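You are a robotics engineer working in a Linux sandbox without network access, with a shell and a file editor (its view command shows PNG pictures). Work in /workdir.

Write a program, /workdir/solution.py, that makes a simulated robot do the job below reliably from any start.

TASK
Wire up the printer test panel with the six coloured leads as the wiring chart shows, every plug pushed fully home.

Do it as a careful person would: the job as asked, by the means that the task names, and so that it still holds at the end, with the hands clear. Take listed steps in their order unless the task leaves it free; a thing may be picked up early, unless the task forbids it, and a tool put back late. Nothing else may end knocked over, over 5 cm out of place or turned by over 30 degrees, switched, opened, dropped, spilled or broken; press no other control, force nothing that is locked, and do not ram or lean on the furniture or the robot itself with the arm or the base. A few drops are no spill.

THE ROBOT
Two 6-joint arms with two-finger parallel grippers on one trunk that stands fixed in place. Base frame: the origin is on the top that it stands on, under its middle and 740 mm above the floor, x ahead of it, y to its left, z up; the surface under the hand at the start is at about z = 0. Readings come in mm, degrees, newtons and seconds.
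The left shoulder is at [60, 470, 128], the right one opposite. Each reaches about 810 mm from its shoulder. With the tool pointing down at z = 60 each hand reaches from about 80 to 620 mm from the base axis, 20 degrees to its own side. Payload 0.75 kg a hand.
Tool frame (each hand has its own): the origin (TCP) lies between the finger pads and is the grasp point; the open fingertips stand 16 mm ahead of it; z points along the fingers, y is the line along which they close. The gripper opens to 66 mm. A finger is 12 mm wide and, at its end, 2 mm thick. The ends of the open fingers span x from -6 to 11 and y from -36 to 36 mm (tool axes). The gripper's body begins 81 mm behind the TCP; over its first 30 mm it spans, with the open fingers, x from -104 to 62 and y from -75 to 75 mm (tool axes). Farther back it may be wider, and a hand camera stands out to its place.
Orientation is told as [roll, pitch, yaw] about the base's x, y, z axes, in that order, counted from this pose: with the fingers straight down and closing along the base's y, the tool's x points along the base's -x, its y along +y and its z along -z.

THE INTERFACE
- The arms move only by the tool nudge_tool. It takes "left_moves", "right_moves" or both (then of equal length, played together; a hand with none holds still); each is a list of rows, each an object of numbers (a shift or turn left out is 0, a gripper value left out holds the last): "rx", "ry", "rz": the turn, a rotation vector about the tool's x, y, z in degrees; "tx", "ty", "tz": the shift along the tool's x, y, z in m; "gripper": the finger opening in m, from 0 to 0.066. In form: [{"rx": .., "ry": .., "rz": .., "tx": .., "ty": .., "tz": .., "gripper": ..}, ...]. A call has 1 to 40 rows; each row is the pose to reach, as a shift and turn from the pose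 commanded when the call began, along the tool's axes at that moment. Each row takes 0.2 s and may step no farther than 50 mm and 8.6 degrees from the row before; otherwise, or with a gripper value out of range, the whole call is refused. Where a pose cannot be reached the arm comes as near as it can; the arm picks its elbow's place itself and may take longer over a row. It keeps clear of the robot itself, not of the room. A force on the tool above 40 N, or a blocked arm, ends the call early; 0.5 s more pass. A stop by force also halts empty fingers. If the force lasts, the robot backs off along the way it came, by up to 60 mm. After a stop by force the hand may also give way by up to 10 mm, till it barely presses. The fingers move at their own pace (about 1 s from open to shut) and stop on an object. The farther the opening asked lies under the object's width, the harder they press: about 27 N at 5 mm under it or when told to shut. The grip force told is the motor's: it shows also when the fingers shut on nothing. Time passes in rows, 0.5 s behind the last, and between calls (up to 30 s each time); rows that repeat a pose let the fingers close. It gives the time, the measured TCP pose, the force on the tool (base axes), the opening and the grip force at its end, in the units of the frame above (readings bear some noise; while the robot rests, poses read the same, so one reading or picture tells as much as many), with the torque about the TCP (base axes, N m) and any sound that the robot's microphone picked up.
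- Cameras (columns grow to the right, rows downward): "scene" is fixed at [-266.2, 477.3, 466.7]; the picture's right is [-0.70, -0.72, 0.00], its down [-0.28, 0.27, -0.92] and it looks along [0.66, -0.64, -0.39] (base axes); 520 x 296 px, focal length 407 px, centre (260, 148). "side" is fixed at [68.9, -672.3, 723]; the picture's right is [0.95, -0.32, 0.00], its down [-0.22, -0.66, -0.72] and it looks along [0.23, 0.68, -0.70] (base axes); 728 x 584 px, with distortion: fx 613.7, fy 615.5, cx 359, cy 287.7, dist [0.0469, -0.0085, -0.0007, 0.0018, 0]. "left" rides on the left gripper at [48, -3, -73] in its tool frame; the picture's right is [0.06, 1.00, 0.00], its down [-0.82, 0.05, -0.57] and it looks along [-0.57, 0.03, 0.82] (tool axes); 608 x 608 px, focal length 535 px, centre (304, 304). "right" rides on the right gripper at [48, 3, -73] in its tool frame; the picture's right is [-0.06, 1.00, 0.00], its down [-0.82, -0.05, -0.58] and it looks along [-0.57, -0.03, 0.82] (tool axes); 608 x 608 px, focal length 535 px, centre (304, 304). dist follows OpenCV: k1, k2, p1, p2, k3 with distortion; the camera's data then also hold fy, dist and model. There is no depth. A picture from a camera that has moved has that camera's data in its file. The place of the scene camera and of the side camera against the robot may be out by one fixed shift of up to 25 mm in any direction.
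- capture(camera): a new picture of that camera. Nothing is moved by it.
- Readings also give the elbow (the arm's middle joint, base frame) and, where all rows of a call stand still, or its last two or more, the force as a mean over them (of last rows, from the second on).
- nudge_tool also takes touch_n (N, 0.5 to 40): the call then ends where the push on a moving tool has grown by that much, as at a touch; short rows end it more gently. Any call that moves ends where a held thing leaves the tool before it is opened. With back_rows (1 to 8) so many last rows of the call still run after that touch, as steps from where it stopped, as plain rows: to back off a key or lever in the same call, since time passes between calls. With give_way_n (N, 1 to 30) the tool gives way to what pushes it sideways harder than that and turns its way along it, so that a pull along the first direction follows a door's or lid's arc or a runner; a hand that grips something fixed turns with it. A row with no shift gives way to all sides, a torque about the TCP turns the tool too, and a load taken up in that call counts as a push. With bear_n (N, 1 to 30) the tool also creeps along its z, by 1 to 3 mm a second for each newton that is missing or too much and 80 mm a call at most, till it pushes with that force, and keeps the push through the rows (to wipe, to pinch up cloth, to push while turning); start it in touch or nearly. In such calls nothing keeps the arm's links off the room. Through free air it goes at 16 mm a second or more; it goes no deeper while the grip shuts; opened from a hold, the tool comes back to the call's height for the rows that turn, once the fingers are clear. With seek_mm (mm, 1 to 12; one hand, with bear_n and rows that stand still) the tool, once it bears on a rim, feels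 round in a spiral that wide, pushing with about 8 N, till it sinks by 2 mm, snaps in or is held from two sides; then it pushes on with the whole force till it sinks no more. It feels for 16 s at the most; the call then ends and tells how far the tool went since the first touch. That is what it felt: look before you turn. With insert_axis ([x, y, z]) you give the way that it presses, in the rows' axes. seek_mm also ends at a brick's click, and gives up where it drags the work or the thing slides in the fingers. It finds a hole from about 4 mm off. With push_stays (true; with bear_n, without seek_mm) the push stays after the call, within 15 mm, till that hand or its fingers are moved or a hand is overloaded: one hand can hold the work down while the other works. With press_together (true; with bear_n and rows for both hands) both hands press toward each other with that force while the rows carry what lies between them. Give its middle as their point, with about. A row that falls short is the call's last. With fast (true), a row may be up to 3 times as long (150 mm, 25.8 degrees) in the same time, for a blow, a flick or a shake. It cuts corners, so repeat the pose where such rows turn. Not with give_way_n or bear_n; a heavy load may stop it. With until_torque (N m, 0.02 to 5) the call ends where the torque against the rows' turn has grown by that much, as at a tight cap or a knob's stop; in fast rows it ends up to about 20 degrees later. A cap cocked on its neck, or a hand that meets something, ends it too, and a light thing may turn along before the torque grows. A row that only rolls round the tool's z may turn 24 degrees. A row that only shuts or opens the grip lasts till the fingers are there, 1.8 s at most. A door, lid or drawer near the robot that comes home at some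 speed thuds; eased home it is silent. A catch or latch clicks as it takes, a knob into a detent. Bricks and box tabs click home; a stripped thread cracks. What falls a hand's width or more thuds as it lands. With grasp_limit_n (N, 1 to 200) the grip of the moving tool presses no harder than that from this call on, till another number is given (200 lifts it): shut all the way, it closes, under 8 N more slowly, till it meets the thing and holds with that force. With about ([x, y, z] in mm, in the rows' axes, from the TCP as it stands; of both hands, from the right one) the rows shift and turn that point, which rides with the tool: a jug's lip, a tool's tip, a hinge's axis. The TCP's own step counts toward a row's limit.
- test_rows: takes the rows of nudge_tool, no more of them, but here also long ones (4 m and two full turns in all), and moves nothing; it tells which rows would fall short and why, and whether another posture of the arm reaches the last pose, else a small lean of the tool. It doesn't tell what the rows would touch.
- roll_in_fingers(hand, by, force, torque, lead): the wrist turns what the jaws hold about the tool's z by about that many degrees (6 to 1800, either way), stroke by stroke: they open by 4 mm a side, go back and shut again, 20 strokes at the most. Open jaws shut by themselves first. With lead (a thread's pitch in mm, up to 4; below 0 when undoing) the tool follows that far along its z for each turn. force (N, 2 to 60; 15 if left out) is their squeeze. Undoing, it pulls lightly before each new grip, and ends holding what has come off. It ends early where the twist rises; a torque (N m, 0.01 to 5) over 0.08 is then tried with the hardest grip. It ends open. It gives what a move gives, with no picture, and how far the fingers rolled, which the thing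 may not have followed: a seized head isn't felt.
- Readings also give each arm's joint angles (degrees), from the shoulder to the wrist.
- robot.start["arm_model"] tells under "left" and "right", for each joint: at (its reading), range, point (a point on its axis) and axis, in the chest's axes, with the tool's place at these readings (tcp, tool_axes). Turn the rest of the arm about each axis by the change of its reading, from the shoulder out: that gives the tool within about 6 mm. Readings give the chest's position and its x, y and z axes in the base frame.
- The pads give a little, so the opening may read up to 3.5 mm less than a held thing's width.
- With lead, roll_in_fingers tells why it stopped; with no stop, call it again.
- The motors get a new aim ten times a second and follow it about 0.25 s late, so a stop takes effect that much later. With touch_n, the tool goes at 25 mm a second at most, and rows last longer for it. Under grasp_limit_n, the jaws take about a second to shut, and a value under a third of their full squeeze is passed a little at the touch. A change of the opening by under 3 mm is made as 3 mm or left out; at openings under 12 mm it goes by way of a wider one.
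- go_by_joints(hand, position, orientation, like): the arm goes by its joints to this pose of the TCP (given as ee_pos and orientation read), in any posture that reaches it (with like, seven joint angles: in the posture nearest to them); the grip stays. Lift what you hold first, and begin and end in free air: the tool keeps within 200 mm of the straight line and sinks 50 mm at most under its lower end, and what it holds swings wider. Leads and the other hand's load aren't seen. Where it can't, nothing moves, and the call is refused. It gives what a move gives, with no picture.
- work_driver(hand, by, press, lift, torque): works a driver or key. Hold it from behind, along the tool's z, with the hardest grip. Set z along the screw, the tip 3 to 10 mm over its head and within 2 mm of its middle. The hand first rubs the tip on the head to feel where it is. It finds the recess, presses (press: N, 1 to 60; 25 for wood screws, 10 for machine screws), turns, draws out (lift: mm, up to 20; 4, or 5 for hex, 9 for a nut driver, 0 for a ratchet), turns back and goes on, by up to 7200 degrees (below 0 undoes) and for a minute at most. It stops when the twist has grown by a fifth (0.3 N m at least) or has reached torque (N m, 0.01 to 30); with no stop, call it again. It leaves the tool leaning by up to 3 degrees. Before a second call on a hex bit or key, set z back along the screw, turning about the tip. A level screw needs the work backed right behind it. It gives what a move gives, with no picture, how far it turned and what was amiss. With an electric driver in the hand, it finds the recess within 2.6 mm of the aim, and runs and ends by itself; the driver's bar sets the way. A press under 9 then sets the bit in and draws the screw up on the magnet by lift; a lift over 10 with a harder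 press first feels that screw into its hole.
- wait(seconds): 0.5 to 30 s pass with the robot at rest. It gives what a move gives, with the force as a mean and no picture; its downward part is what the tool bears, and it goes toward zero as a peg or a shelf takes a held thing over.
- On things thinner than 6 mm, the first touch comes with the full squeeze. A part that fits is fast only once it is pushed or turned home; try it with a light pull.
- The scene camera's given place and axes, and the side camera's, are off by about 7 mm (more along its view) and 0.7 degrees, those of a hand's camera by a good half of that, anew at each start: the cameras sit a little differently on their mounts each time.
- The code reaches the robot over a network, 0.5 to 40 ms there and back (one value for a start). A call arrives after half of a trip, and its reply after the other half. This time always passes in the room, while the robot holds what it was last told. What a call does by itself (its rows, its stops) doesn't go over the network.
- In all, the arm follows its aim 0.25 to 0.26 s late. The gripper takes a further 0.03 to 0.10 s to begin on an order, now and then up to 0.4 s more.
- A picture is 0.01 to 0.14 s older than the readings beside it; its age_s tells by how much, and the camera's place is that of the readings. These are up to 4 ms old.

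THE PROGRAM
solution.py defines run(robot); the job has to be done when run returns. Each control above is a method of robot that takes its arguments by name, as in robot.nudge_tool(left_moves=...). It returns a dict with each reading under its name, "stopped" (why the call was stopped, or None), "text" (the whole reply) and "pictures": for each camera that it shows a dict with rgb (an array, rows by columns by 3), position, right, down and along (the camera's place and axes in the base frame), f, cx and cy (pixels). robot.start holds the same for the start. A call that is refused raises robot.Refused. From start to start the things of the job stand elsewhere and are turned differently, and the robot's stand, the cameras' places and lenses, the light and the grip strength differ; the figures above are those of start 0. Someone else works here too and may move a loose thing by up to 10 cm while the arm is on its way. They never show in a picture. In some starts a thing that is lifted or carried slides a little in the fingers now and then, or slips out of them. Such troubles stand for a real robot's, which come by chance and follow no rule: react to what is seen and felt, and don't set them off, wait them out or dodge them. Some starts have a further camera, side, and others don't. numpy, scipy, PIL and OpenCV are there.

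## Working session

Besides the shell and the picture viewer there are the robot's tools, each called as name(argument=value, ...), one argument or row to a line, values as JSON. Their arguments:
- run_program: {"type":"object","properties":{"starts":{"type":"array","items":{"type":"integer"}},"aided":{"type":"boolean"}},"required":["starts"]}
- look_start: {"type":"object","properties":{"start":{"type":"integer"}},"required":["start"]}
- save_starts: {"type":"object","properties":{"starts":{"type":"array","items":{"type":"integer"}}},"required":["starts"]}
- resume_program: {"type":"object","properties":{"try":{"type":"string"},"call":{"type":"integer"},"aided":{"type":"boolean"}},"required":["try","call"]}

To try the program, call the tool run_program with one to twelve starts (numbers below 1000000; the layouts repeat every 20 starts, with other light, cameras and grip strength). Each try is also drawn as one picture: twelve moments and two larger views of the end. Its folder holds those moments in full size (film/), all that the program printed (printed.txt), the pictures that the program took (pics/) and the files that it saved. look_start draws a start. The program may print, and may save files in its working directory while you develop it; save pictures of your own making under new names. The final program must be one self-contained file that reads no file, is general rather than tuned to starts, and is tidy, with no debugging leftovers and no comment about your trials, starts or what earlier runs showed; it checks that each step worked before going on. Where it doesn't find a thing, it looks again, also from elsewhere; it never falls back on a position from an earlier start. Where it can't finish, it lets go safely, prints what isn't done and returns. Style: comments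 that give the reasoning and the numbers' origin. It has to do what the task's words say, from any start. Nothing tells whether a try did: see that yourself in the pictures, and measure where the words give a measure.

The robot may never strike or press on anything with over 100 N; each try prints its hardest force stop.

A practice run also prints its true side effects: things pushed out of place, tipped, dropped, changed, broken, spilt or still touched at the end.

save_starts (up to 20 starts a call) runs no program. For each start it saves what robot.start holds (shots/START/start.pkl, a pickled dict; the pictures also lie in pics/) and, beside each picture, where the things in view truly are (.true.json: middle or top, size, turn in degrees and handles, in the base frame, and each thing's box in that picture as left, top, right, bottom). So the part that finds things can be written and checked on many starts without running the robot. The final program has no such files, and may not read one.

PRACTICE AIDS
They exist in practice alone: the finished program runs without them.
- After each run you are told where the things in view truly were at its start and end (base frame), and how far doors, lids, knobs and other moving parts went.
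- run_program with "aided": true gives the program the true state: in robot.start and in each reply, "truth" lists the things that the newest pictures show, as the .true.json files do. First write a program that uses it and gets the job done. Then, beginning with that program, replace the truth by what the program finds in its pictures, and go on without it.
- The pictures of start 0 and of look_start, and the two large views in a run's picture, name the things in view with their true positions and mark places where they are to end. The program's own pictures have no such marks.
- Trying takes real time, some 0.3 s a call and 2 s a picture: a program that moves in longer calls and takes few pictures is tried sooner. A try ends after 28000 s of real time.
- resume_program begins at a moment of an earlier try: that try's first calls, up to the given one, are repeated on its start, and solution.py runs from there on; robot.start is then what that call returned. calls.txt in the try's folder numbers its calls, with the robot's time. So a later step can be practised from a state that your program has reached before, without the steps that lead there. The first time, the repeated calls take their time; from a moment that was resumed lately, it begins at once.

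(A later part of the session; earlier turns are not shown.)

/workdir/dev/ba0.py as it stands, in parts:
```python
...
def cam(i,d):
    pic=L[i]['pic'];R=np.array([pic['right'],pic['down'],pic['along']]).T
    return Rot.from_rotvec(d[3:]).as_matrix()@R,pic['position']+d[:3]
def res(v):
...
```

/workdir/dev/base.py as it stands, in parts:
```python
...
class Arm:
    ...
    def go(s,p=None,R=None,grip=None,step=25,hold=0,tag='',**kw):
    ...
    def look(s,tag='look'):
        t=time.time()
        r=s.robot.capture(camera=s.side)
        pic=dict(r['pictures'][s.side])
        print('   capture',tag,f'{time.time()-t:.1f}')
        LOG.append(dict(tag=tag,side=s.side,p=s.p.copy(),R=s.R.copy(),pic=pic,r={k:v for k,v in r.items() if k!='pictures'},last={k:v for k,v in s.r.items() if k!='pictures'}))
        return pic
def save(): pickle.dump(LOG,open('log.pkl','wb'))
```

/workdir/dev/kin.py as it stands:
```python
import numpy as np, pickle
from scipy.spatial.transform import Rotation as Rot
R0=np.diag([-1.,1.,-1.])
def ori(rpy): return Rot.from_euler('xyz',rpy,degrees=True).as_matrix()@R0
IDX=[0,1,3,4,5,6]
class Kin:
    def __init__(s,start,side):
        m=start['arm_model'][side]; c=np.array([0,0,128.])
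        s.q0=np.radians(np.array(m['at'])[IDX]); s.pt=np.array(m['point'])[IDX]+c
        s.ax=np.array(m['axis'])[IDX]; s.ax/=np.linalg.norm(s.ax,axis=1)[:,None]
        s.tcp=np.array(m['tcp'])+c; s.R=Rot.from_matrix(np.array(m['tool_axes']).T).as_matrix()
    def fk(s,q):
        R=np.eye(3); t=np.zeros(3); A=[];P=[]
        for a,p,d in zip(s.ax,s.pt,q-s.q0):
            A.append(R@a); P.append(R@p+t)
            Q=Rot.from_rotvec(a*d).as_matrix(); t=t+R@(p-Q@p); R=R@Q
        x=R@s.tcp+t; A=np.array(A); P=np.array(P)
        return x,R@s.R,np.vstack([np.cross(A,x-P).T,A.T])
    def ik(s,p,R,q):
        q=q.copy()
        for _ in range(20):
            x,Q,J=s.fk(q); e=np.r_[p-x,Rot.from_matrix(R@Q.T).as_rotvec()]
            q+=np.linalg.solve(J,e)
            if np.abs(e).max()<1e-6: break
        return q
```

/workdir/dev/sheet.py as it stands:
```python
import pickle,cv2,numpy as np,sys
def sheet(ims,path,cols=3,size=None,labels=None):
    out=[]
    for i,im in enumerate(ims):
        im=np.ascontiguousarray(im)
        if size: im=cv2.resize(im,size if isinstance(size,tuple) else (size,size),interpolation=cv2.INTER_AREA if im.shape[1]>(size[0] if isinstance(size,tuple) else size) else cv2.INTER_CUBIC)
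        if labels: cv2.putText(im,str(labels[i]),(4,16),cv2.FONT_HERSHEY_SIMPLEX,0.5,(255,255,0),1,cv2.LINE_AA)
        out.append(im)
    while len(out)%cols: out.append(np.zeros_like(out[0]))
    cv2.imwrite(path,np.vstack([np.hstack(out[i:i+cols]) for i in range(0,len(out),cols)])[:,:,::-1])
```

View /workdir/tmp/a.png

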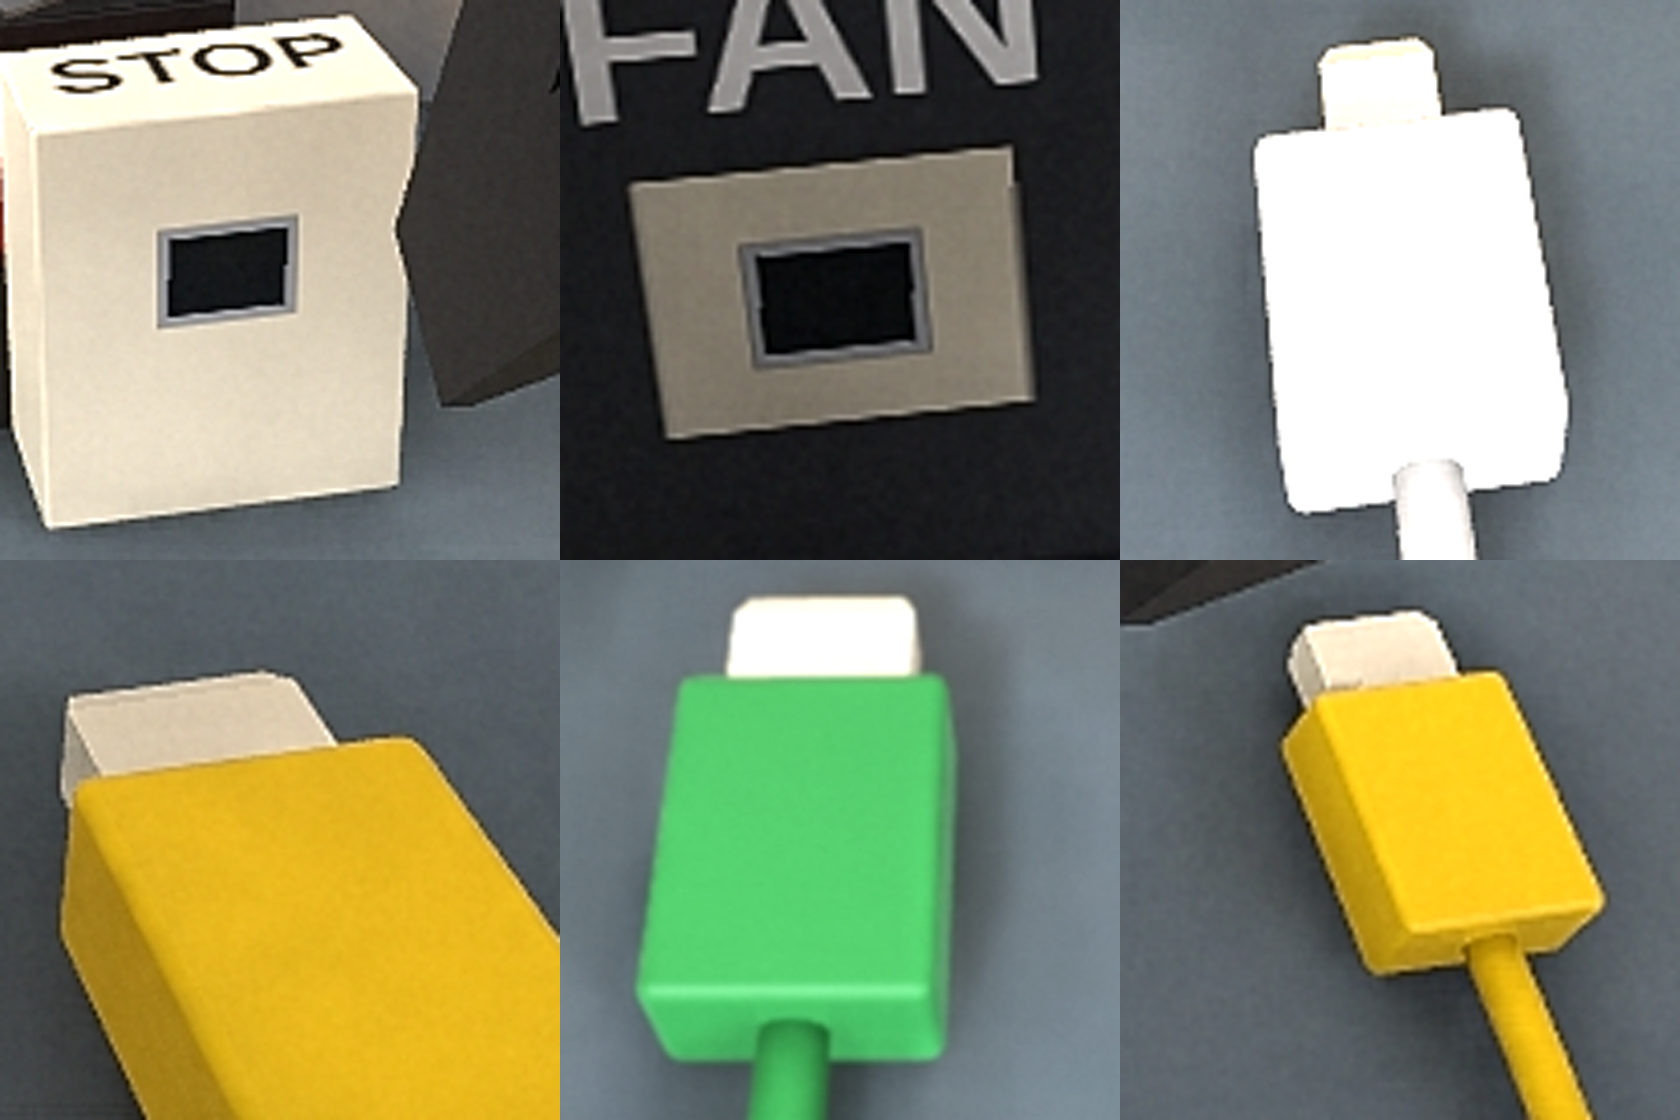

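```bash
cd /workdir && cat > dev/vis.py <<'EOF'
import itertools
import numpy as np, cv2
from scipy.spatial.transform import Rotation as Rot

def pose(p=(0,0,0),R=None):
    T=np.eye(4); T[:3,3]=p
    if R is not None: T[:3,:3]=R
    return T
def twist(v): return pose(v[:3],Rot.from_rotvec(v[3:]).as_matrix())
def untwist(T): return np.r_[T[:3,3],Rot.from_matrix(T[:3,:3]).as_rotvec()]
inv=np.linalg.inv
def apply(T,P): return np.asarray(P,float)@T[:3,:3].T+T[:3,3]
def box(x,y,z): return np.array(list(itertools.product(x,y,z)),float)
def rounded(x,y,z,r):
    core=box((x[0]+r,x[1]-r),(y[0]+r,y[1]-r),(z[0]+r,z[1]-r)); sg=box((-1,1),(-1,1),(-1,1))
    d=np.array([v for v in itertools.product((0,1),repeat=3) if any(v)],float); d/=np.linalg.norm(d,axis=1)[:,None]
    return (core[:,None]+r*sg[:,None]*d).reshape(-1,3)

class View:
    def __init__(s,pic):
        s.rgb=cv2.GaussianBlur(pic['rgb'].astype(np.float32),(0,0),0.7)
        s.f=pic['f']; s.c=np.array([pic['cx'],pic['cy']])-0.5
        s.read=pose(pic['position'],Rot.from_matrix(np.array([pic['right'],pic['down'],pic['along']]).T).as_matrix())
        s.h,s.w=s.rgb.shape[:2]
    def px(s,C): return s.c+s.f*C[...,:2]/np.maximum(C[...,2:],1.0)
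    def inside(s,uv,m=2): return (uv[...,0]>m)&(uv[...,1]>m)&(uv[...,0]<s.w-1-m)&(uv[...,1]<s.h-1-m)
    def at(s,img,uv):
        m=uv.reshape(-1,uv.shape[-2],2).astype(np.float32)
        return cv2.remap(img,m,None,cv2.INTER_LINEAR,borderMode=cv2.BORDER_REPLICATE).reshape(uv.shape[:-1]+img.shape[2:])
    def outline(s,T,V,step=3.0):
        C=apply(T,V); uv=s.px(C)
        i=cv2.convexHull(uv.astype(np.float32),returnPoints=False)[:,0]; j=np.roll(i,-1)
        d=uv[j]-uv[i]; L=np.linalg.norm(d,axis=1)
        n=np.where(L>5,np.minimum((L-3)//step+1,120),0).astype(int)
        e=np.repeat(np.arange(len(i)),n); k=np.arange(len(e))-np.repeat(np.cumsum(n)-n,n)
        a=(2+(k+.5)/n[e]*(L[e]-4))/L[e]
        a=a*C[i[e],2]/(a*C[i[e],2]+(1-a)*C[j[e],2])
        N=np.c_[d[e,1],-d[e,0]]/L[e,None]
        return V[i[e]]+(V[j[e]]-V[i[e]])*a[:,None],N,(i[e],j[e],a)
    def edges(s,uv,N,W,reach):
        """Offset along N of the place where colour.W falls most steeply."""
        t=np.arange(-reach-1.5,reach+1.6,0.5); side=N[:,::-1]*[1,-1]
        prof=sum(s.at(s.rgb,uv[:,None]+t[:,None]*N[:,None]+k*side[:,None]) for k in(-1,0,1))/3
        prof=np.einsum('ntc,nc->nt',prof,W)
        g=(prof[:,:-4]-prof[:,4:])/2; t=t[2:-2]
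        peak=(g[:,1:-1]>=g[:,:-2])&(g[:,1:-1]>g[:,2:])
        k=np.argmax(np.where(peak,g[:,1:-1]*np.exp(-.5*(t[1:-1]/reach)**2),-1e3),axis=1)+1; r=np.arange(len(k))
        a,b,c=g[r,k-1],g[r,k],g[r,k+1]
        return t[k]+0.25*(a-c)/np.minimum(a-2*b+c,-1e-6),np.where(peak[r,k-1],b,0)

def fit(view,T0,sample,cov,reaches,T=None,floor=2.0):
    """T0: object->camera prior; cov in the object's frame."""
    T=T0 if T is None else T; info=inv(cov)
    for reach in reaches:
        P,N,W,tag=sample(T)
        uv=view.px(apply(T,P)); ok=view.inside(uv,3)
        P,N,W,tag,uv=P[ok],N[ok],W[ok],tag[ok],uv[ok]
        if len(P)<10: return None
        off,g=view.edges(uv,N,W,reach); Q=uv+off[:,None]*N
        base=np.clip(g/floor-1,0,1)
        for it in range(4):
            C=apply(T,P); r=((Q-view.px(C))*N).sum(1)
            G=(view.f/C[:,2:]*np.c_[N,-(N*C[:,:2]).sum(1)/C[:,2]])@T[:3,:3]
            J=np.c_[G,np.cross(P,G)]
            c=max(1.2,reach*(1.2,.8,.5,.4)[it]); w=base*np.clip(1-(r/c)**2,0,1)**2/max(1,reach/3)**2
            H=J.T@(J*w[:,None])+info
            T=T@twist(np.linalg.solve(H,J.T@(w*r)-info@untwist(inv(T0)@T)))
    good=(np.abs(r)<1.2)&(base>.5)
    return dict(T=T,cov=inv(H),n=int(good.sum()),share=float(good.mean()),P=P,N=N,Q=Q,good=good,tag=tag,r=r,g=g)

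def blocked(eye,P,lo,hi):
    """Which of the sight lines from eye to P pass through one of the boxes."""
    d=(P-eye)[:,None]; d=np.where(np.abs(d)<1e-9,1e-9,d)
    a,b=(lo-eye)/d,(hi-eye)/d
    t0,t1=np.minimum(a,b).max(2),np.maximum(a,b).min(2)
    return ((t0<t1)&(t0<1)&(t1>0)).any(1)
def draw(view,fits):
    im=cv2.resize(view.rgb,None,fx=2,fy=2,interpolation=cv2.INTER_CUBIC).clip(0,255).astype(np.uint8)
    for f in fits:
        if f is None: continue
        for q,g in zip(view.px(apply(f['T'],f['P'])),f['good']):
            cv2.circle(im,(int((q[0]*2+.5)*16),int((q[1]*2+.5)*16)),20,(0,255,0) if g else (255,0,255),-1,cv2.LINE_AA,4)
    return im[::-1,::-1]
EOF
cat > dev/calib.py <<'EOF'
import sys; sys.path.insert(0,'dev')
from vis import *
from sheet import *
from scipy.optimize import least_squares
from scipy.sparse import lil_matrix
PAR=dict(bw=13,bh=32,bd=12,zs=20,y1=175,y2=255,y3=335,pitch=34,fw=10,fh=8,xb=0,sw=6.6,sn=4.6,sh=3.6,sx=0,wallx=68,wallz=62,pl=10,pw=8,ph=5,pr=1,nl=7,nw=5.5,nn=3.5,nh=2.5,nc=.8,px=-62,matx=-235,scx=35,scz=32,scd=15.5,scr=2.2)
WARM=np.array([1,0,-.35]); GREY=np.ones(3)/3
COL=dict(b=(-.7,-.1,.8),r=(1,-.5,-.5),g=(-.5,1,-.5),w=GREY,o=(.9,0,-.9),y=(.5,.5,-1))
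def shapes(p):
    S=[]
    ys=[p['y3'],p['y2'],p['y1'],-p['y1'],-p['y2'],-p['y3']]
    for k,y in enumerate(ys):
        S.append((box((0,p['bd']),(y-p['bw'],y+p['bw']),(0,p['bh'])),WARM,'block'))
        w=p['sw'] if k<4 else p['sn']
        S.append((box((p['sx'],),(y-w,y+w),(p['zs']-p['sh'],p['zs']+p['sh'])),-WARM,'slot'))
        if k<4:
            for a,b in itertools.product((-1,1),(-1,1)):
                t=np.arange(6)*np.pi/3
                S.append((np.c_[p['scx']+a*p['scd']+p['scr']*np.cos(t),y+b*p['scd']+p['scr']*np.sin(t),np.full(6,p['scz'])],-GREY,'screw'))
        y=(2.5-k)*p['pitch']
        S.append((box((p['xb'],),(y-p['fw'],y+p['fw']),(p['zs']-p['fh'],p['zs']+p['fh'])),WARM,'frame'))
        S.append((box((p['xb']+p['sx'],),(y-w,y+w),(p['zs']-p['sh'],p['zs']+p['sh'])),-WARM,'slot'))
    for k,c in enumerate('brgwoy'):
        for s in(29,-29):
            y=(2.5-k)*124+s; x=p['px']; z=5
            S.append((rounded((x-p['pl'],x+p['pl']),(y-p['pw'],y+p['pw']),(z-p['ph'],z+p['ph']),p['pr']),np.array(COL[c]),'body'))
            w=p['nn'] if c in 'wo' else p['nw']; h=p['nh']; c_=p['nc']; e=x+p['pl']+p['nl']
            S.append((np.r_[box((x+p['pl'],e-c_),(y-w,y+w),(z-h,z+h)),box((e,),(y-w+c_,y+w-c_),(z-h+c_,z+h-c_))],GREY,'nose'))
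    return S
def sampler(view,p,skip=('screw',)):
    S=shapes(p)
    def sample(T):
        out=[]
        for k,(V,W,kind) in enumerate(S):
            c=apply(T,V.mean(0))
            if kind in skip or c[2]<30 or not view.inside(view.px(c),-30): continue
            P,N,(i,j,a)=view.outline(T,V)
            ok=np.ones(len(P),bool)
            if kind=='nose':
                b=S[k-1][0]; ok=~blocked(inv(T)[:3,3],P,b.min(0)[None]-.7,b.max(0)[None]+.7)
            out.append((P[ok],N[ok],np.tile(W,(ok.sum(),1)),np.c_[np.full(len(P),k),i,j,a][ok]))
        return [np.concatenate(x) for x in zip(*out)]
    return sample
if __name__=='__main__':
    L=[e for e in pickle.load(open('runs/002_start0/log.pkl','rb')) if 'pic' in e]
    D={1:[.9,-7.8,-1.8,1,-2.5,-4],0:[.4,-8.9,-2.8,1.1,-3.2,-3.6],8:[1.1,-11.1,-3.8,1,-2.5,-2.6],7:[-1.5,-9.2,-4.9,.7,-2.5,-3.3],2:[-.9,-13.4,1.3,1.6,-2.7,-4.6],6:[-.8,-9.9,.6,.7,-2.1,-2.8],15:[1.2,1.5,-.7,-1.2,-.5,-4],9:[1.3,-1.6,1.7,-.8,-.6,-4.1],10:[-1.8,2,.5,2,-1,-2.9],13:[.1,.8,1.2,2.5,-.1,-2.3],11:[-1,1.5,1,2.2,-.6,-2.6],14:[0,1,1,1.3,-.3,-2.8]}
    views={i:View(L[i]['pic']) for i in D}; Ts={}
    for i,d in D.items():
        d=np.array(d); C=views[i].read.copy(); C[:3,3]+=d[:3]-[410.5,-79.7,12]; C[:3,:3]=Rot.from_rotvec(d[3:],degrees=True).as_matrix()@C[:3,:3]; Ts[i]=inv(C)
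    p=dict(PAR); free=[k for k in p if k not in('pw','wallx','wallz','matx','scx','scz','scd','scr','sx')]
    for rnd,re in enumerate([(12,8,5),(6,4),(3,),(3,)]):
        F={i:fit(views[i],Ts[i],sampler(views[i],p),np.diag([1e4]*3+[.01]*3),re) for i in D}
        def res(v):
            q=dict(p); q.update(zip(free,v)); S=shapes(q); off=np.cumsum([0]+[len(s[0]) for s in S]); V=np.concatenate([s[0] for s in S]); r=[]
            for k,i in enumerate(D):
                f=F[i]; T=twist(v[len(free)+6*k:][:6])@f['T']; t=f['tag']; o=off[t[:,0].astype(int)]
                P=V[o+t[:,1].astype(int)]*(1-t[:,3:])+V[o+t[:,2].astype(int)]*t[:,3:]
                r.append((((f['Q']-views[i].px(apply(T,P)))*f['N']).sum(1))[f['g']>4])
            return np.r_[np.concatenate(r),(v[:len(free)]-[PAR[k] for k in free])*.3]
        s=least_squares(res,np.r_[[p[k] for k in free],np.zeros(6*len(D))],loss='cauchy',f_scale=.7 if rnd<2 else .4,x_scale='jac',max_nfev=25)
        p.update(zip(free,s.x.tolist()))
        for k,i in enumerate(D): Ts[i]=twist(s.x[len(free)+6*k:][:6])@F[i]['T']
        print({k:round(p[k],2) for k in free},np.median(np.abs(s.fun)),[round(F[i]['share'],2) for i in D])
    sheet([draw(views[i],[F[i]]) for i in(0,1,8,15,9,10)],'tmp/a.png',3,size=608)
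    pickle.dump((p,Ts),open('tmp/cal0.pkl','wb'))
EOF
time python3 dev/calib.py
```

```text
{'bw': 12.98, 'bh': 31.69, 'bd': 13.01, 'zs': 19.53, 'y1': 175.08, 'y2': 254.99, 'y3': 334.94, 'pitch': 34.03, 'fw': 10.04, 'fh': 7.96, 'xb': 0.18, 'sw': 6.11, 'sn': 4.09, 'sh': 3.01, 'pl': 9.92, 'ph': 4.97, 'pr': 0.74, 'nl': 7.41, 'nw': 5.47, 'nn': 3.42, 'nh': 2.9, 'nc': 1.33, 'px': -61.99} 0.17238882408840187 [0.68, 0.71, 0.72, 0.6, 0.7, 0.63, 0.76, 0.76, 0.75, 0.69, 0.66, 0.72]
{'bw': 12.98, 'bh': 31.7, 'bd': 13.01, 'zs': 19.53, 'y1': 175.08, 'y2': 254.99, 'y3': 334.95, 'pitch': 34.03, 'fw': 10.04, 'fh': 7.96, 'xb': 0.19, 'sw': 6.1, 'sn': 4.09, 'sh': 2.99, 'pl': 9.93, 'ph': 4.98, 'pr': 0.75, 'nl': 7.39, 'nw': 5.48, 'nn': 3.43, 'nh': 2.88, 'nc': 1.26, 'px': -62.0} 0.1647042696199223 [0.76, 0.81, 0.78, 0.72, 0.78, 0.71, 0.89, 0.8, 0.84, 0.86, 0.71, 0.82]
{'bw': 12.98, 'bh': 31.7, 'bd': 13.01, 'zs': 19.54, 'y1': 175.1, 'y2': 254.98, 'y3': 334.95, 'pitch': 34.03, 'fw': 10.04, 'fh': 7.94, 'xb': 0.21, 'sw': 6.1, 'sn': 4.09, 'sh': 3.01, 'pl': 9.93, 'ph': 4.98, 'pr': 0.74, 'nl': 7.38, 'nw': 5.49, 'nn': 3.42, 'nh': 2.87, 'nc': 1.24, 'px': -61.99} 0.15050279859668672 [0.76, 0.81, 0.78, 0.72, 0.79, 0.71, 0.89, 0.81, 0.84, 0.86, 0.71, 0.82]
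{'bw': 12.99, 'bh': 31.7, 'bd': 13.01, 'zs': 19.54, 'y1': 175.1, 'y2': 254.98, 'y3': 334.95, 'pitch': 34.03, 'fw': 10.04, 'fh': 7.94, 'xb': 0.2, 'sw': 6.1, 'sn': 4.08, 'sh': 3.02, 'pl': 9.93, 'ph': 4.98, 'pr': 0.74, 'nl': 7.38, 'nw': 5.49, 'nn': 3.43, 'nh': 2.88, 'nc': 1.25, 'px': -61.99} 0.1533511585331857 [0.76, 0.81, 0.78, 0.71, 0.79, 0.71, 0.89, 0.81, 0.84, 0.86, 0.71, 0.82]
real	0m14.071s
user	0m15.219s
sys	0m0.479s
```

View /workdir/tmp/a.png

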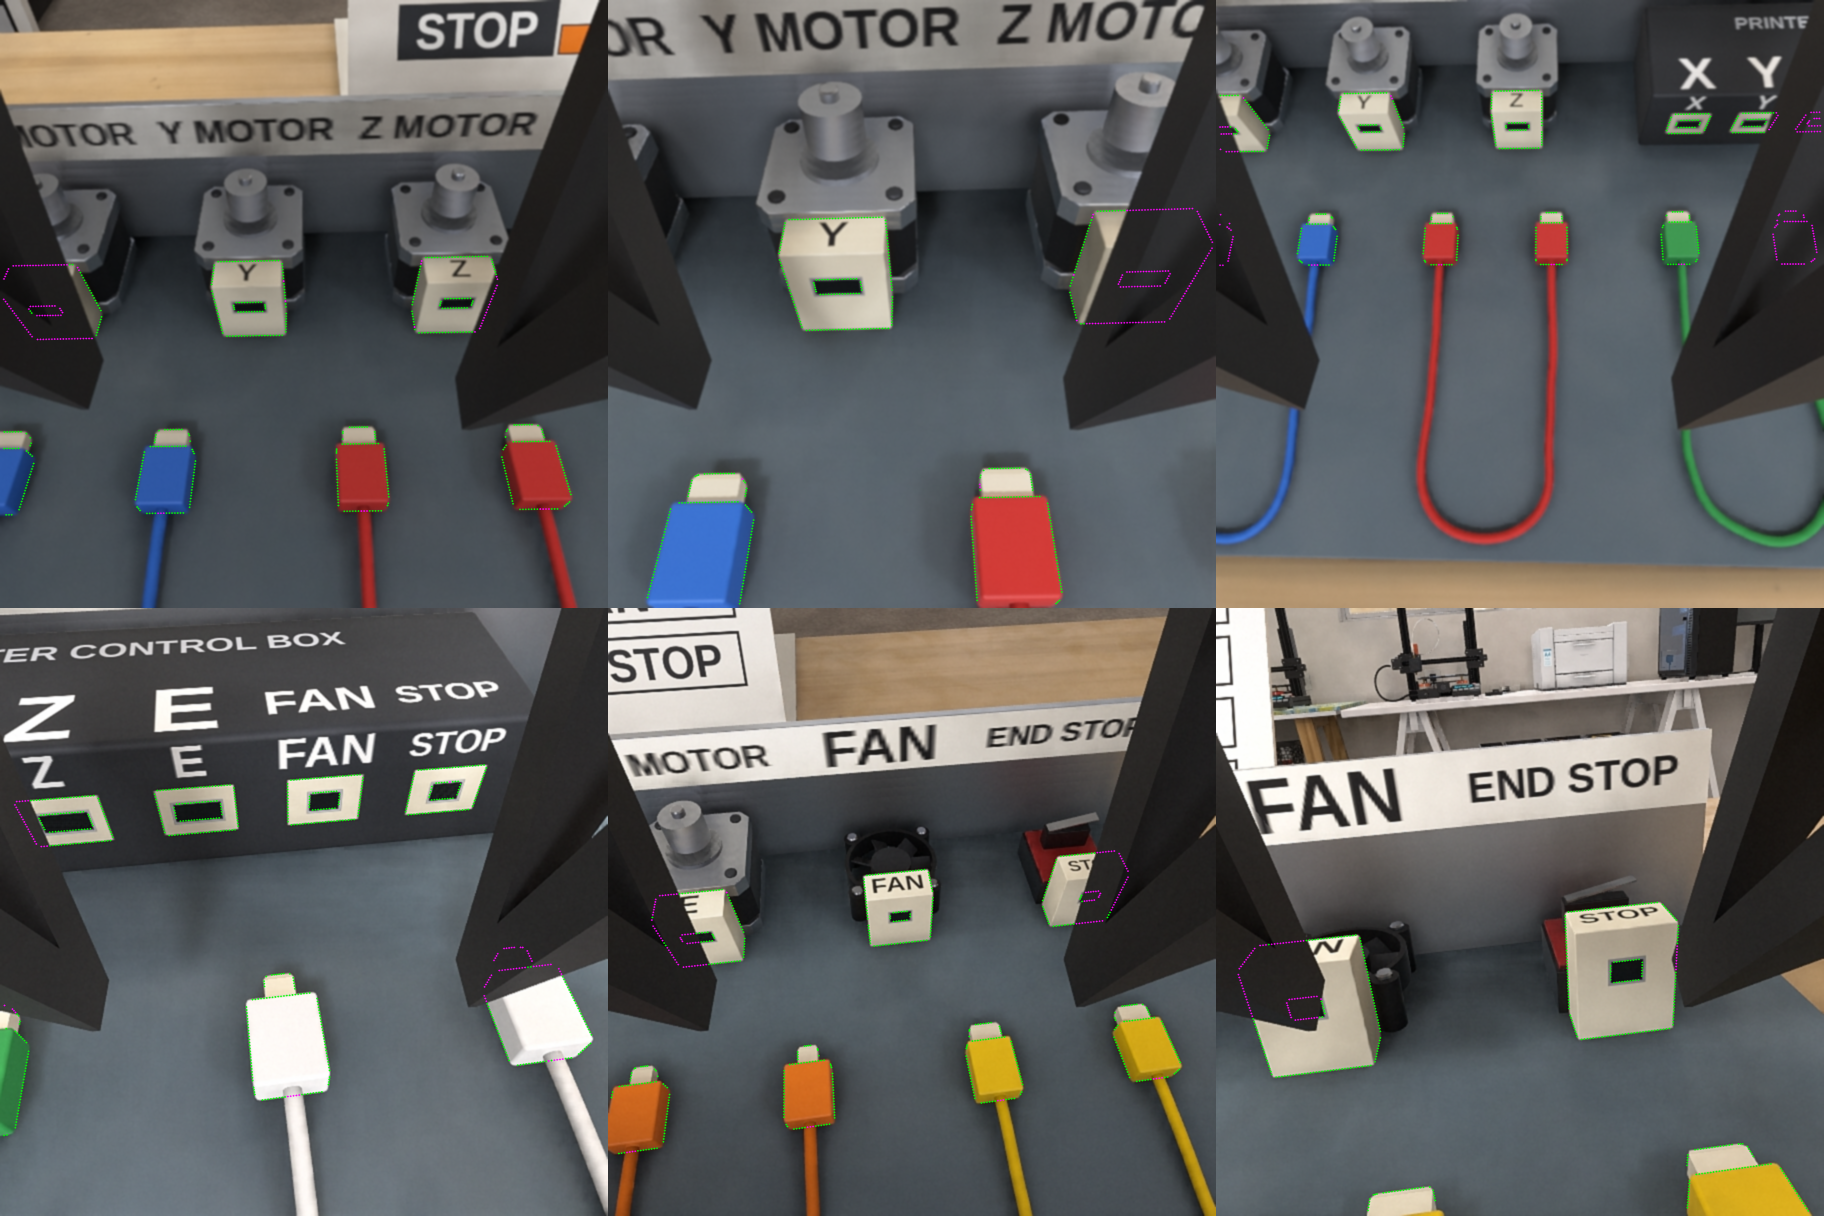

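```bash
cd /workdir && cat > solution.py <<'EOF'
import sys; sys.path.insert(0,'/workdir/dev')
from base import *
from kin import Kin, IDX
def run(robot):
    L=Arm(robot,'left'); Rr=Arm(robot,'right')
    Rr.go([280,-330,230],ori([0,0,0]),tag='park')
    for A,sg in((L,1),(Rr,-1)):
        k=Kin(robot.start,A.side)
        A.go([340,-80+sg*60,220],ori([0,-35,0]),tag='mv')
        for g in (66,50,36,26,16,6,66):
            A.go(grip=g,hold=4,tag='grip'); A.look('finger')
        for y in (335,51):
            A.go([360,-80+sg*y,120],ori([0,-25,0]),tag='mv')
            A.go([360,-80+sg*y,75],ori([0,-25,0]),tag='mv',hold=2)
            q=np.radians(np.array(A.r[A.side+'_joint angles'])[IDX]); q=k.ik(A.p,A.R,q)
            seq=list(np.arange(0,1.51,.25))+list(np.arange(1.25,-1.51,-.25))+list(np.arange(-1.25,1.01,.25))
            for i,d in enumerate(seq):
                p,R,J=k.fk(q+np.radians(d)*np.array([.6,1,-1,1,1,1]))
                A.go(p,R,tag='sweep')
                if i%3==0: A.look('sweep')
        for p,o in [([330,335,130],[0,0,0]),([300,255,100],[0,-25,30]),([330,255,90],[0,-25,-40]),([330,175,90],[0,-10,60]),([330,100,100],[0,-25,-50]),([330,30,100],[0,-25,40]),([250,100,200],[0,10,0]),([250,250,200],[0,10,0]),([370,175,50],[0,-25,0]),([350,17,70],[10,-25,0]),([350,250,70],[-10,-15,0])]:
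            A.go([p[0],-80+sg*p[1],p[2]],ori([sg*o[0],o[1],sg*o[2]]),hold=1,tag='mv'); A.look('kin')
        A.go([280,-80+sg*330,230],ori([0,0,0]))
    save()
EOF
```

```text
(no output)
```

run_program(
  starts=[0,4],
)

```text
start 0: the program ran to its end; ended at 202 s after 241 calls; force stops 0; side effects: none; picture: runs/003_start0/film.png
truly, at the start (base frame, mm): red lead middle [266.0, 107.0, 15.0]; red lead plug middle [351.0, 135.0, 17.0], turned -90.0 degrees; red lead plug middle [351.0, 77.0, 17.0], turned -90.0 degrees; green lead middle [266.0, -18.0, 15.0]; green lead plug middle [351.0, 11.0, 17.0], turned -90.0 degrees; green lead plug middle [350.0, -47.0, 17.0], turned -90.0 degrees; blue lead middle [265.0, 230.0, 15.0]; blue lead plug middle [351.0, 259.0, 17.0], turned -90.0 degrees; blue lead plug middle [351.0, 201.0, 17.0], turned -90.0 degrees; yellow lead middle [266.0, -390.0, 15.0]; yellow lead plug middle [350.0, -361.0, 17.0], turned -90.0 degrees; yellow lead plug middle [350.0, -419.0, 17.0], turned -90.0 degrees; white lead middle [266.0, -142.0, 15.0]; white lead plug middle [350.0, -113.0, 17.0], turned -90.0 degrees; white lead plug middle [350.0, -171.0, 17.0], turned -90.0 degrees; orange lead middle [266.0, -266.0, 15.0]
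truly, at the end (base frame, mm): red lead middle [266.0, 63.0, 15.0]; red lead plug middle [352.0, 90.0, 17.0], turned -91.0 degrees; red lead plug middle [351.0, 32.0, 17.0], turned -91.0 degrees; green lead middle [265.0, -61.0, 15.0]; green lead plug middle [350.0, -34.0, 17.0], turned -91.0 degrees; green lead plug middle [349.0, -92.0, 17.0], turned -91.0 degrees; blue lead middle [268.0, 186.0, 15.0]; blue lead plug middle [353.0, 214.0, 17.0], turned -91.0 degrees; blue lead plug middle [353.0, 156.0, 17.0], turned -91.0 degrees; yellow lead middle [260.0, -434.0, 15.0]; yellow lead plug middle [345.0, -406.0, 17.0], turned -91.0 degrees; yellow lead plug middle [345.0, -464.0, 17.0], turned -91.0 degrees; white lead middle [264.0, -185.0, 15.0]; white lead plug middle [348.0, -158.0, 17.0], turned -91.0 degrees; white lead plug middle [348.0, -216.0, 17.0], turned -91.0 degrees; orange lead middle [262.0, -310.0, 15.0]
 0.] err [ 1.1 -3.7  0.4] [-0.3 -0.2  0.1] F [-1.1, -2.6, -0.8] g 65.6 0.1 
   capture sweep 0.6
sweep      t=164.5 rt=0.5 cmd [ 358.9 -129.9   74. ] [  0.  -24.7  -0.3] err [ 1.1 -3.9  0.7] [-0.2 -0.1 -0.1] F [-2.1, -3.5, -0.2] g 65.6 0.1 
sweep      t=165.2 rt=0.5 cmd [ 357.9 -128.7   73. ] [  0.  -24.5  -0.6] err [ 0.9 -3.9  0.2] [-0.3  0.1  0.1] F [-2.1, -3.5, 0.2] g 65.6 0.0 
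sweep      t=165.9 rt=0.5 cmd [ 356.8 -127.6   72. ] [  0.  -24.2  -0.9] err [ 1.4 -4.5  1.3] [-0.4 -0.2  0.5] F [-1.3, -2.5, 0.0] g 65.6 0.0 
   capture sweep 0.7
sweep      t=166.7 rt=0.5 cmd [ 355.7 -126.4   71.1] [ -0.  -24.   -1.2] err [ 1.4 -4.3  0.8] [-0.6 -0.   0.4] F [-1.7, -2.5, -0.7] g 65.6 0.0 
mv         t=169.8 rt=2.2 cmd [ 330. -415.  130.] [0. 0. 0.] err [ 1.8  3.5 -2.5] [ 0.8  0.1 -0.1] F [1.0, 1.3, -0.3] g 65.6 0.0 
   capture kin 0.5
mv         t=172.1 rt=1.7 cmd [ 300. -335.  100.] [  0. -25. -30.] err [3.  1.5 3.4] [ 1.1  0.2 -0.4] F [0.1, 0.4, 0.7] g 65.6 0.0 
   capture kin 0.7
mv         t=175.2 rt=2.3 cmd [ 330. -335.   90.] [  0. -25.  40.] err [-3.9  1.3 -1.5] [ 0.7  0.1 -0.5] F [-2.4, 0.4, -1.3] g 65.6 0.2 
   capture kin 0.9
mv         t=179.4 rt=2.8 cmd [ 330. -255.   90.] [  0. -10. -60.] err [-0.9 -3.1 -0.5] [ 0.1 -0.1  0.2] F [-2.1, -1.9, -1.0] g 65.6 0.0 
   capture kin 0.7
mv         t=183.9 rt=3.3 cmd [ 330. -180.  100.] [  0. -25.  50.] err [-1.1  0.4 -1.7] [-0.2  0.4  0.2] F [0.3, 1.6, 0.2] g 65.6 0.1 
   capture kin 0.7
mv         t=187.7 rt=2.8 cmd [ 330. -110.  100.] [  0. -25. -40.] err [ 1.4 -2.7  0.9] [-0.4 -0.5  0.3] F [-1.4, -3.6, -1.0] g 65.6 0.1 
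   capture kin 0.8
mv         t=190.2 rt=2.0 cmd [ 250. -180.  200.] [ 0. 10.  0.] err [ 1.9  2.2 -2.5] [-0.3 -0.3 -0.3] F [1.4, 2.0, 1.1] g 65.6 0.1 
   capture kin 0.5
mv         t=192.1 rt=1.3 cmd [ 250. -330.  200.] [ 0. 10.  0.] err [1.2 3.2 0.4] [ 0.3 -0.1 -0.1] F [1.6, 1.5, 0.2] g 65.6 0.1 
   capture kin 0.5
mv         t=194.7 rt=1.8 cmd [ 370. -255.   50.] [  0. -25.   0.] err [2.1 1.6 5.6] [ 0.5 -0.3 -0.3] F [0.7, -0.6, 2.3] g 65.6 0.0 
   capture kin 0.5
mv         t=196.8 rt=1.5 cmd [350. -97.  70.] [-10. -25.   0.] err [-0.3 -4.2  1. ] [-0.4  0.1  0.4] F [-1.4, -3.5, 0.9] g 65.6 0.2 
   capture kin 0.5
mv         t=199.6 rt=2.0 cmd [ 350. -330.   70.] [ 10. -15.  -0.] err [1.4 5.2 0.3] [ 0.4  0.1 -0.2] F [1.5, 1.2, -0.6] g 65.6 0.1 
   capture kin 0.8
           t=201.7 rt=1.5 cmd [ 280. -410.  230.] [0. 0. 0.] err [-1.3  1.3 -5.5] [0.5 0.8 0.1] F [0.0, -0.2, -2.1] g 65.6 0.0

start 4: the program ran to its end; ended at 206 s after 241 calls; force stops 0; side effects: none; picture: runs/003_start4/film.png
truly, at the start (base frame, mm): red lead middle [266.0, 107.0, 15.0]; red lead plug middle [351.0, 135.0, 17.0], turned -90.0 degrees; red lead plug middle [351.0, 77.0, 17.0], turned -90.0 degrees; green lead middle [266.0, -18.0, 15.0]; green lead plug middle [351.0, 11.0, 17.0], turned -90.0 degrees; green lead plug middle [350.0, -47.0, 17.0], turned -90.0 degrees; blue lead middle [265.0, 230.0, 15.0]; blue lead plug middle [351.0, 259.0, 17.0], turned -90.0 degrees; blue lead plug middle [351.0, 201.0, 17.0], turned -90.0 degrees; yellow lead middle [266.0, -390.0, 15.0]; yellow lead plug middle [350.0, -361.0, 17.0], turned -90.0 degrees; yellow lead plug middle [350.0, -419.0, 17.0], turned -90.0 degrees; white lead middle [266.0, -142.0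, 15.0]; white lead plug middle [350.0, -113.0, 17.0], turned -90.0 degrees; white lead plug middle [350.0, -171.0, 17.0], turned -90.0 degrees; orange lead middle [266.0, -266.0, 15.0]
truly, at the end (base frame, mm): red lead middle [266.0, 107.0, 15.0]; red lead plug middle [351.0, 135.0, 17.0], turned -90.0 degrees; red lead plug middle [351.0, 77.0, 17.0], turned -90.0 degrees; green lead middle [266.0, -18.0, 15.0]; green lead plug middle [351.0, 11.0, 17.0], turned -90.0 degrees; green lead plug middle [350.0, -47.0, 17.0], turned -90.0 degrees; blue lead middle [265.0, 230.0, 15.0]; blue lead plug middle [351.0, 259.0, 17.0], turned -90.0 degrees; blue lead plug middle [351.0, 201.0, 17.0], turned -90.0 degrees; yellow lead middle [266.0, -390.0, 15.0]; yellow lead plug middle [350.0, -361.0, 17.0], turned -90.0 degrees; yellow lead plug middle [350.0, -419.0, 17.0], turned -90.0 degrees; white lead middle [266.0, -142.0, 15.0]; white lead plug middle [350.0, -113.0, 17.0], turned -90.0 degrees; white lead plug middle [350.0, -171.0, 17.0], turned -90.0 degrees; orange lead middle [266.0, -266.0, 15.0]
-0.] err [ 1.9 -4.   0.1] [-0.1 -0.1 -0.2] F [-0.8, -2.2, -0.4] g 66.0 0.0 
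   capture sweep 0.6
sweep      t=168.4 rt=0.5 cmd [ 358.9 -129.9   74. ] [  0.  -24.7  -0.3] err [ 2.  -4.6  1.1] [-0.2  0.  -0.3] F [-0.6, -2.4, -0.2] g 66.0 0.1 
sweep      t=169.1 rt=0.7 cmd [ 357.9 -128.7   73. ] [  0.  -24.5  -0.6] err [ 1.1 -4.2  1.5] [-0.  -0.1 -0.1] F [-0.5, -1.9, -0.9] g 66.0 0.1 
sweep      t=169.8 rt=0.5 cmd [ 356.8 -127.6   72. ] [  0.  -24.2  -0.9] err [ 1.3 -4.5  1.2] [-0.2  0.  -0.1] F [-1.4, -2.5, -0.1] g 66.0 0.0 
   capture sweep 0.6
sweep      t=170.6 rt=0.6 cmd [ 355.7 -126.4   71.1] [ -0.  -24.   -1.2] err [ 0.8 -4.6  0.5] [-0.2 -0.   0.1] F [-1.2, -2.0, 0.4] g 66.0 0.1 
mv         t=173.7 rt=2.2 cmd [ 330. -415.  130.] [0. 0. 0.] err [-1.8  1.2 -3. ] [ 0.5  0.6 -0.2] F [0.9, 0.6, 0.1] g 66.0 0.0 
   capture kin 0.6
mv         t=175.9 rt=1.6 cmd [ 300. -335.  100.] [  0. -25. -30.] err [2.4 1.7 3. ] [ 1.3  0.1 -0.8] F [0.3, -0.9, 1.2] g 66.0 0.0 
   capture kin 0.7
mv         t=179.1 rt=2.4 cmd [ 330. -335.   90.] [  0. -25.  40.] err [-4.4  1.4 -1.6] [ 0.4 -0.1  0.2] F [-2.5, -0.2, 0.6] g 66.0 0.0 
   capture kin 0.8
mv         t=183.2 rt=3.0 cmd [ 330. -255.   90.] [  0. -10. -60.] err [ 0.6 -3.   0.6] [-0.1  0.2 -0.1] F [-1.3, -2.4, 0.1] g 66.0 0.1 
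   capture kin 0.7
mv         t=187.8 rt=3.3 cmd [ 330. -180.  100.] [  0. -25.  50.] err [-1.3  0.4 -0.3] [-0.   0.1 -0.1] F [0.3, 0.0, 0.1] g 66.0 0.1 
   capture kin 0.6
mv         t=191.6 rt=2.8 cmd [ 330. -110.  100.] [  0. -25. -40.] err [ 2.4 -4.  -0.8] [-0.3 -0.1 -0. ] F [-1.9, -3.5, -0.9] g 66.0 0.1 
   capture kin 0.8
mv         t=194.1 rt=1.9 cmd [ 250. -180.  200.] [ 0. 10.  0.] err [ 0.   1.8 -3.5] [-0.6  0.1 -0.1] F [0.7, 0.6, -0.7] g 66.0 0.1 
   capture kin 0.5
mv         t=196.1 rt=1.4 cmd [ 250. -330.  200.] [ 0. 10.  0.] err [2.3 2.3 0.3] [ 0.5 -0.1  0. ] F [1.1, 1.3, 0.3] g 66.0 0.1 
   capture kin 0.6
mv         t=198.7 rt=1.9 cmd [ 370. -255.   50.] [  0. -25.   0.] err [3.3 0.7 6.6] [ 0.6 -0.3 -0.6] F [0.4, 0.6, 2.1] g 66.0 0.1 
   capture kin 0.6
mv         t=200.8 rt=1.4 cmd [350. -97.  70.] [-10. -25.   0.] err [ 0.1 -1.8  0.2] [-0.1 -0.1 -0.1] F [-0.5, -3.1, -0.4] g 66.0 0.0 
   capture kin 0.6
mv         t=203.6 rt=1.9 cmd [ 350. -330.   70.] [ 10. -15.  -0.] err [2.8 1.2 0.8] [0.5 0.1 0. ] F [1.8, 2.1, 0.1] g 66.0 0.1 
   capture kin 0.8
           t=205.8 rt=1.6 cmd [ 280. -410.  230.] [0. 0. 0.] err [-1.   0.5 -5.7] [ 0.7  0.8 -0.1] F [-0.1, 0.2, -1.3] g 66.0 0.1
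```

```bash
cd /workdir && python3 -c "
import sys; sys.path.insert(0,'dev')
from sheet import *
from kin import *
import matplotlib
" ; python3 -c "
import sys; sys.path.insert(0,'dev')
from sheet import *
from kin import *
np.set_printoptions(precision=2,suppress=True,linewidth=200,sign=' ')
A=pickle.load(open('runs/003_start0/log.pkl','rb'))
L=[e for e in A if e['tag']=='finger']
g=lambda im:(255*(im/255.)**.6).astype(np.uint8)
sheet([g(L[i]['pic']['rgb'][::-1,::-1]) for i in (7,9,10,11,12,4)],'tmp/a.png',3,labels=[L[i]['last'][L[i]['side']+'_grip_width'] for i in (7,9,10,11,12,4)])
for s in (0,4):
  A=pickle.load(open(f'runs/003_start{s}/log.pkl','rb'))
  st=pickle.load(open(f'shots/{s}/start.pkl','rb'))
  K={h:Kin(st,h) for h in ('left','right')}
  S=[e for e in A if e['tag']=='sweep' and 'pic' not in e]; n=len(S)//4
  for b in range(4):
    D=[]
    for e in S[b*n:(b+1)*n]:
        h=e['side']; r=e['r']; k=K[h]
        qr=np.radians(np.array(r[h+'_joint angles'])[IDX])
        q=k.ik(np.array(r[h+'_ee_pos']),ori(r[h+'_orientation']),qr); qc=k.ik(e['p'],e['R'],qr)
        D.append(np.degrees(qc-q))
    D=np.array(D)
    print(s,h[0],np.degrees(qr).round(),'up',D[4:7].mean(0),'down',D[15:19].mean(0),'up',D[-3:].mean(0))
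    if s==0 and b==1: print(D)
"
```

```text
0 l [ 45.   0. 125. -27.  41.  64.] up [ 0.19  0.51 -0.48  0.05  0.07  0.08] down [-0.17 -0.43  0.31 -0.45  0.11 -0.03] up [ 0.25  0.42 -0.51 -0.25  0.24  0.24]
0 l [ 67.  44.  56. -23.  73.  73.] up [ 0.34  0.   -0.05  0.4  -0.19  0.37] down [-0.32 -1.69  0.92 -0.02 -0.45 -0.15] up [ 0.31 -0.11  0.3   0.27 -0.42  0.27]
[[ 0.23  0.04  0.64 -0.07 -0.02  0.22]
 [ 0.24 -0.06  0.37  0.3  -0.32  0.34]
 [ 0.27  0.04  0.09  0.39 -0.33  0.47]
 [ 0.34  0.17 -0.16  0.35 -0.08  0.05]
 [ 0.35 -0.05 -0.03  0.44 -0.23  0.29]
 [ 0.35  0.12 -0.13  0.36 -0.08  0.34]
 [ 0.32 -0.05  0.02  0.42 -0.25  0.47]
 [ 0.15 -0.27  0.25 -0.01 -0.31  0.17]
 [ 0.02 -0.61  0.65  0.19 -0.33 -0.08]
 [-0.12 -0.83  0.83 -0.08 -0.45 -0.15]
 [-0.29 -1.06  0.5   0.06 -0.14 -0.38]
 [-0.31 -1.32  0.77 -0.18 -0.44 -0.24]
 [-0.44 -1.57  0.7   0.05 -0.35 -0.29]
 [-0.39 -1.74  0.9  -0.15 -0.76 -0.18]
 [-0.27 -1.61  0.93 -0.15 -0.29  0.05]
 [-0.35 -1.84  1.11  0.18 -0.51 -0.17]
 [-0.39 -1.64  0.88 -0.03 -0.53 -0.25]
 [-0.23 -1.49  0.66 -0.21 -0.2  -0.01]
 [-0.3  -1.79  1.02 -0.   -0.55 -0.15]
 [-0.13 -1.53  0.79  0.24 -0.32  0.14]
 [ 0.   -1.26  0.49  0.25 -0.33  0.27]
 [ 0.14 -0.99  0.23  0.49 -0.07  0.15]
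 [ 0.27 -0.64 -0.18  0.43  0.2   0.38]
 [ 0.34 -0.42  0.27  0.2  -0.7   0.45]
 [ 0.23 -0.14  0.08  0.5  -0.41  0.47]
 [ 0.4   0.02  0.06  0.26 -0.2   0.78]
 [ 0.35  0.05  0.02  0.26 -0.2   0.28]
 [ 0.22 -0.21  0.37  0.34 -0.61  0.19]
 [ 0.36 -0.16  0.5   0.21 -0.45  0.34]]
0 r [ 15. -14. 141. -10.  31.  24.] up [ 0.09  0.46 -0.66 -0.82  0.25  0.41] down [-0.39 -0.7   0.57 -0.8  -0.1   0.3 ] up [ 0.2   0.21 -0.69 -1.    0.28  0.67]
0 r [ 58.  16. 102. -27.  52.  74.] up [ 0.21  0.35 -0.38  0.39 -0.22  0.19] down [-0.22 -1.03  0.51 -0.09 -0.16 -0.41] up [ 0.38  0.4  -0.47  0.12 -0.07  0.54]
4 l [ 45.   0. 125. -26.  40.  65.] up [ 0.08  0.56 -0.54 -0.04  0.38 -0.02] down [-0.27 -0.45  0.41 -0.56 -0.   -0.  ] up [ 0.17  0.65 -0.84 -0.08  0.35 -0.11]
4 l [ 67.  44.  56. -23.  72.  73.] up [ 0.39  0.22 -0.2   0.14  0.12  0.43] down [-0.34 -1.68  1.05 -0.09 -0.51 -0.02] up [ 0.31  0.4  -0.57  0.2   0.17  0.4 ]
4 r [ 15. -14. 141. -10.  31.  23.] up [ 0.29  0.54 -0.73 -1.24  0.2   0.95] down [-0.38 -0.55  0.37 -1.01  0.1   0.19] up [ 0.43  0.39 -0.68 -1.43  0.28  1.23]
4 r [ 58.  16. 103. -26.  51.  74.] up [ 0.44  0.39 -0.41  0.14 -0.02  0.41] down [-0.44 -0.97  0.6   0.08 -0.35 -0.59] up [ 0.41  0.54 -0.62  0.07  0.09  0.27]Traceback (most recent call last):
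  File "<string>", line 5, in <module>
    import matplotlib
ModuleNotFoundError: No module named 'matplotlib'
```

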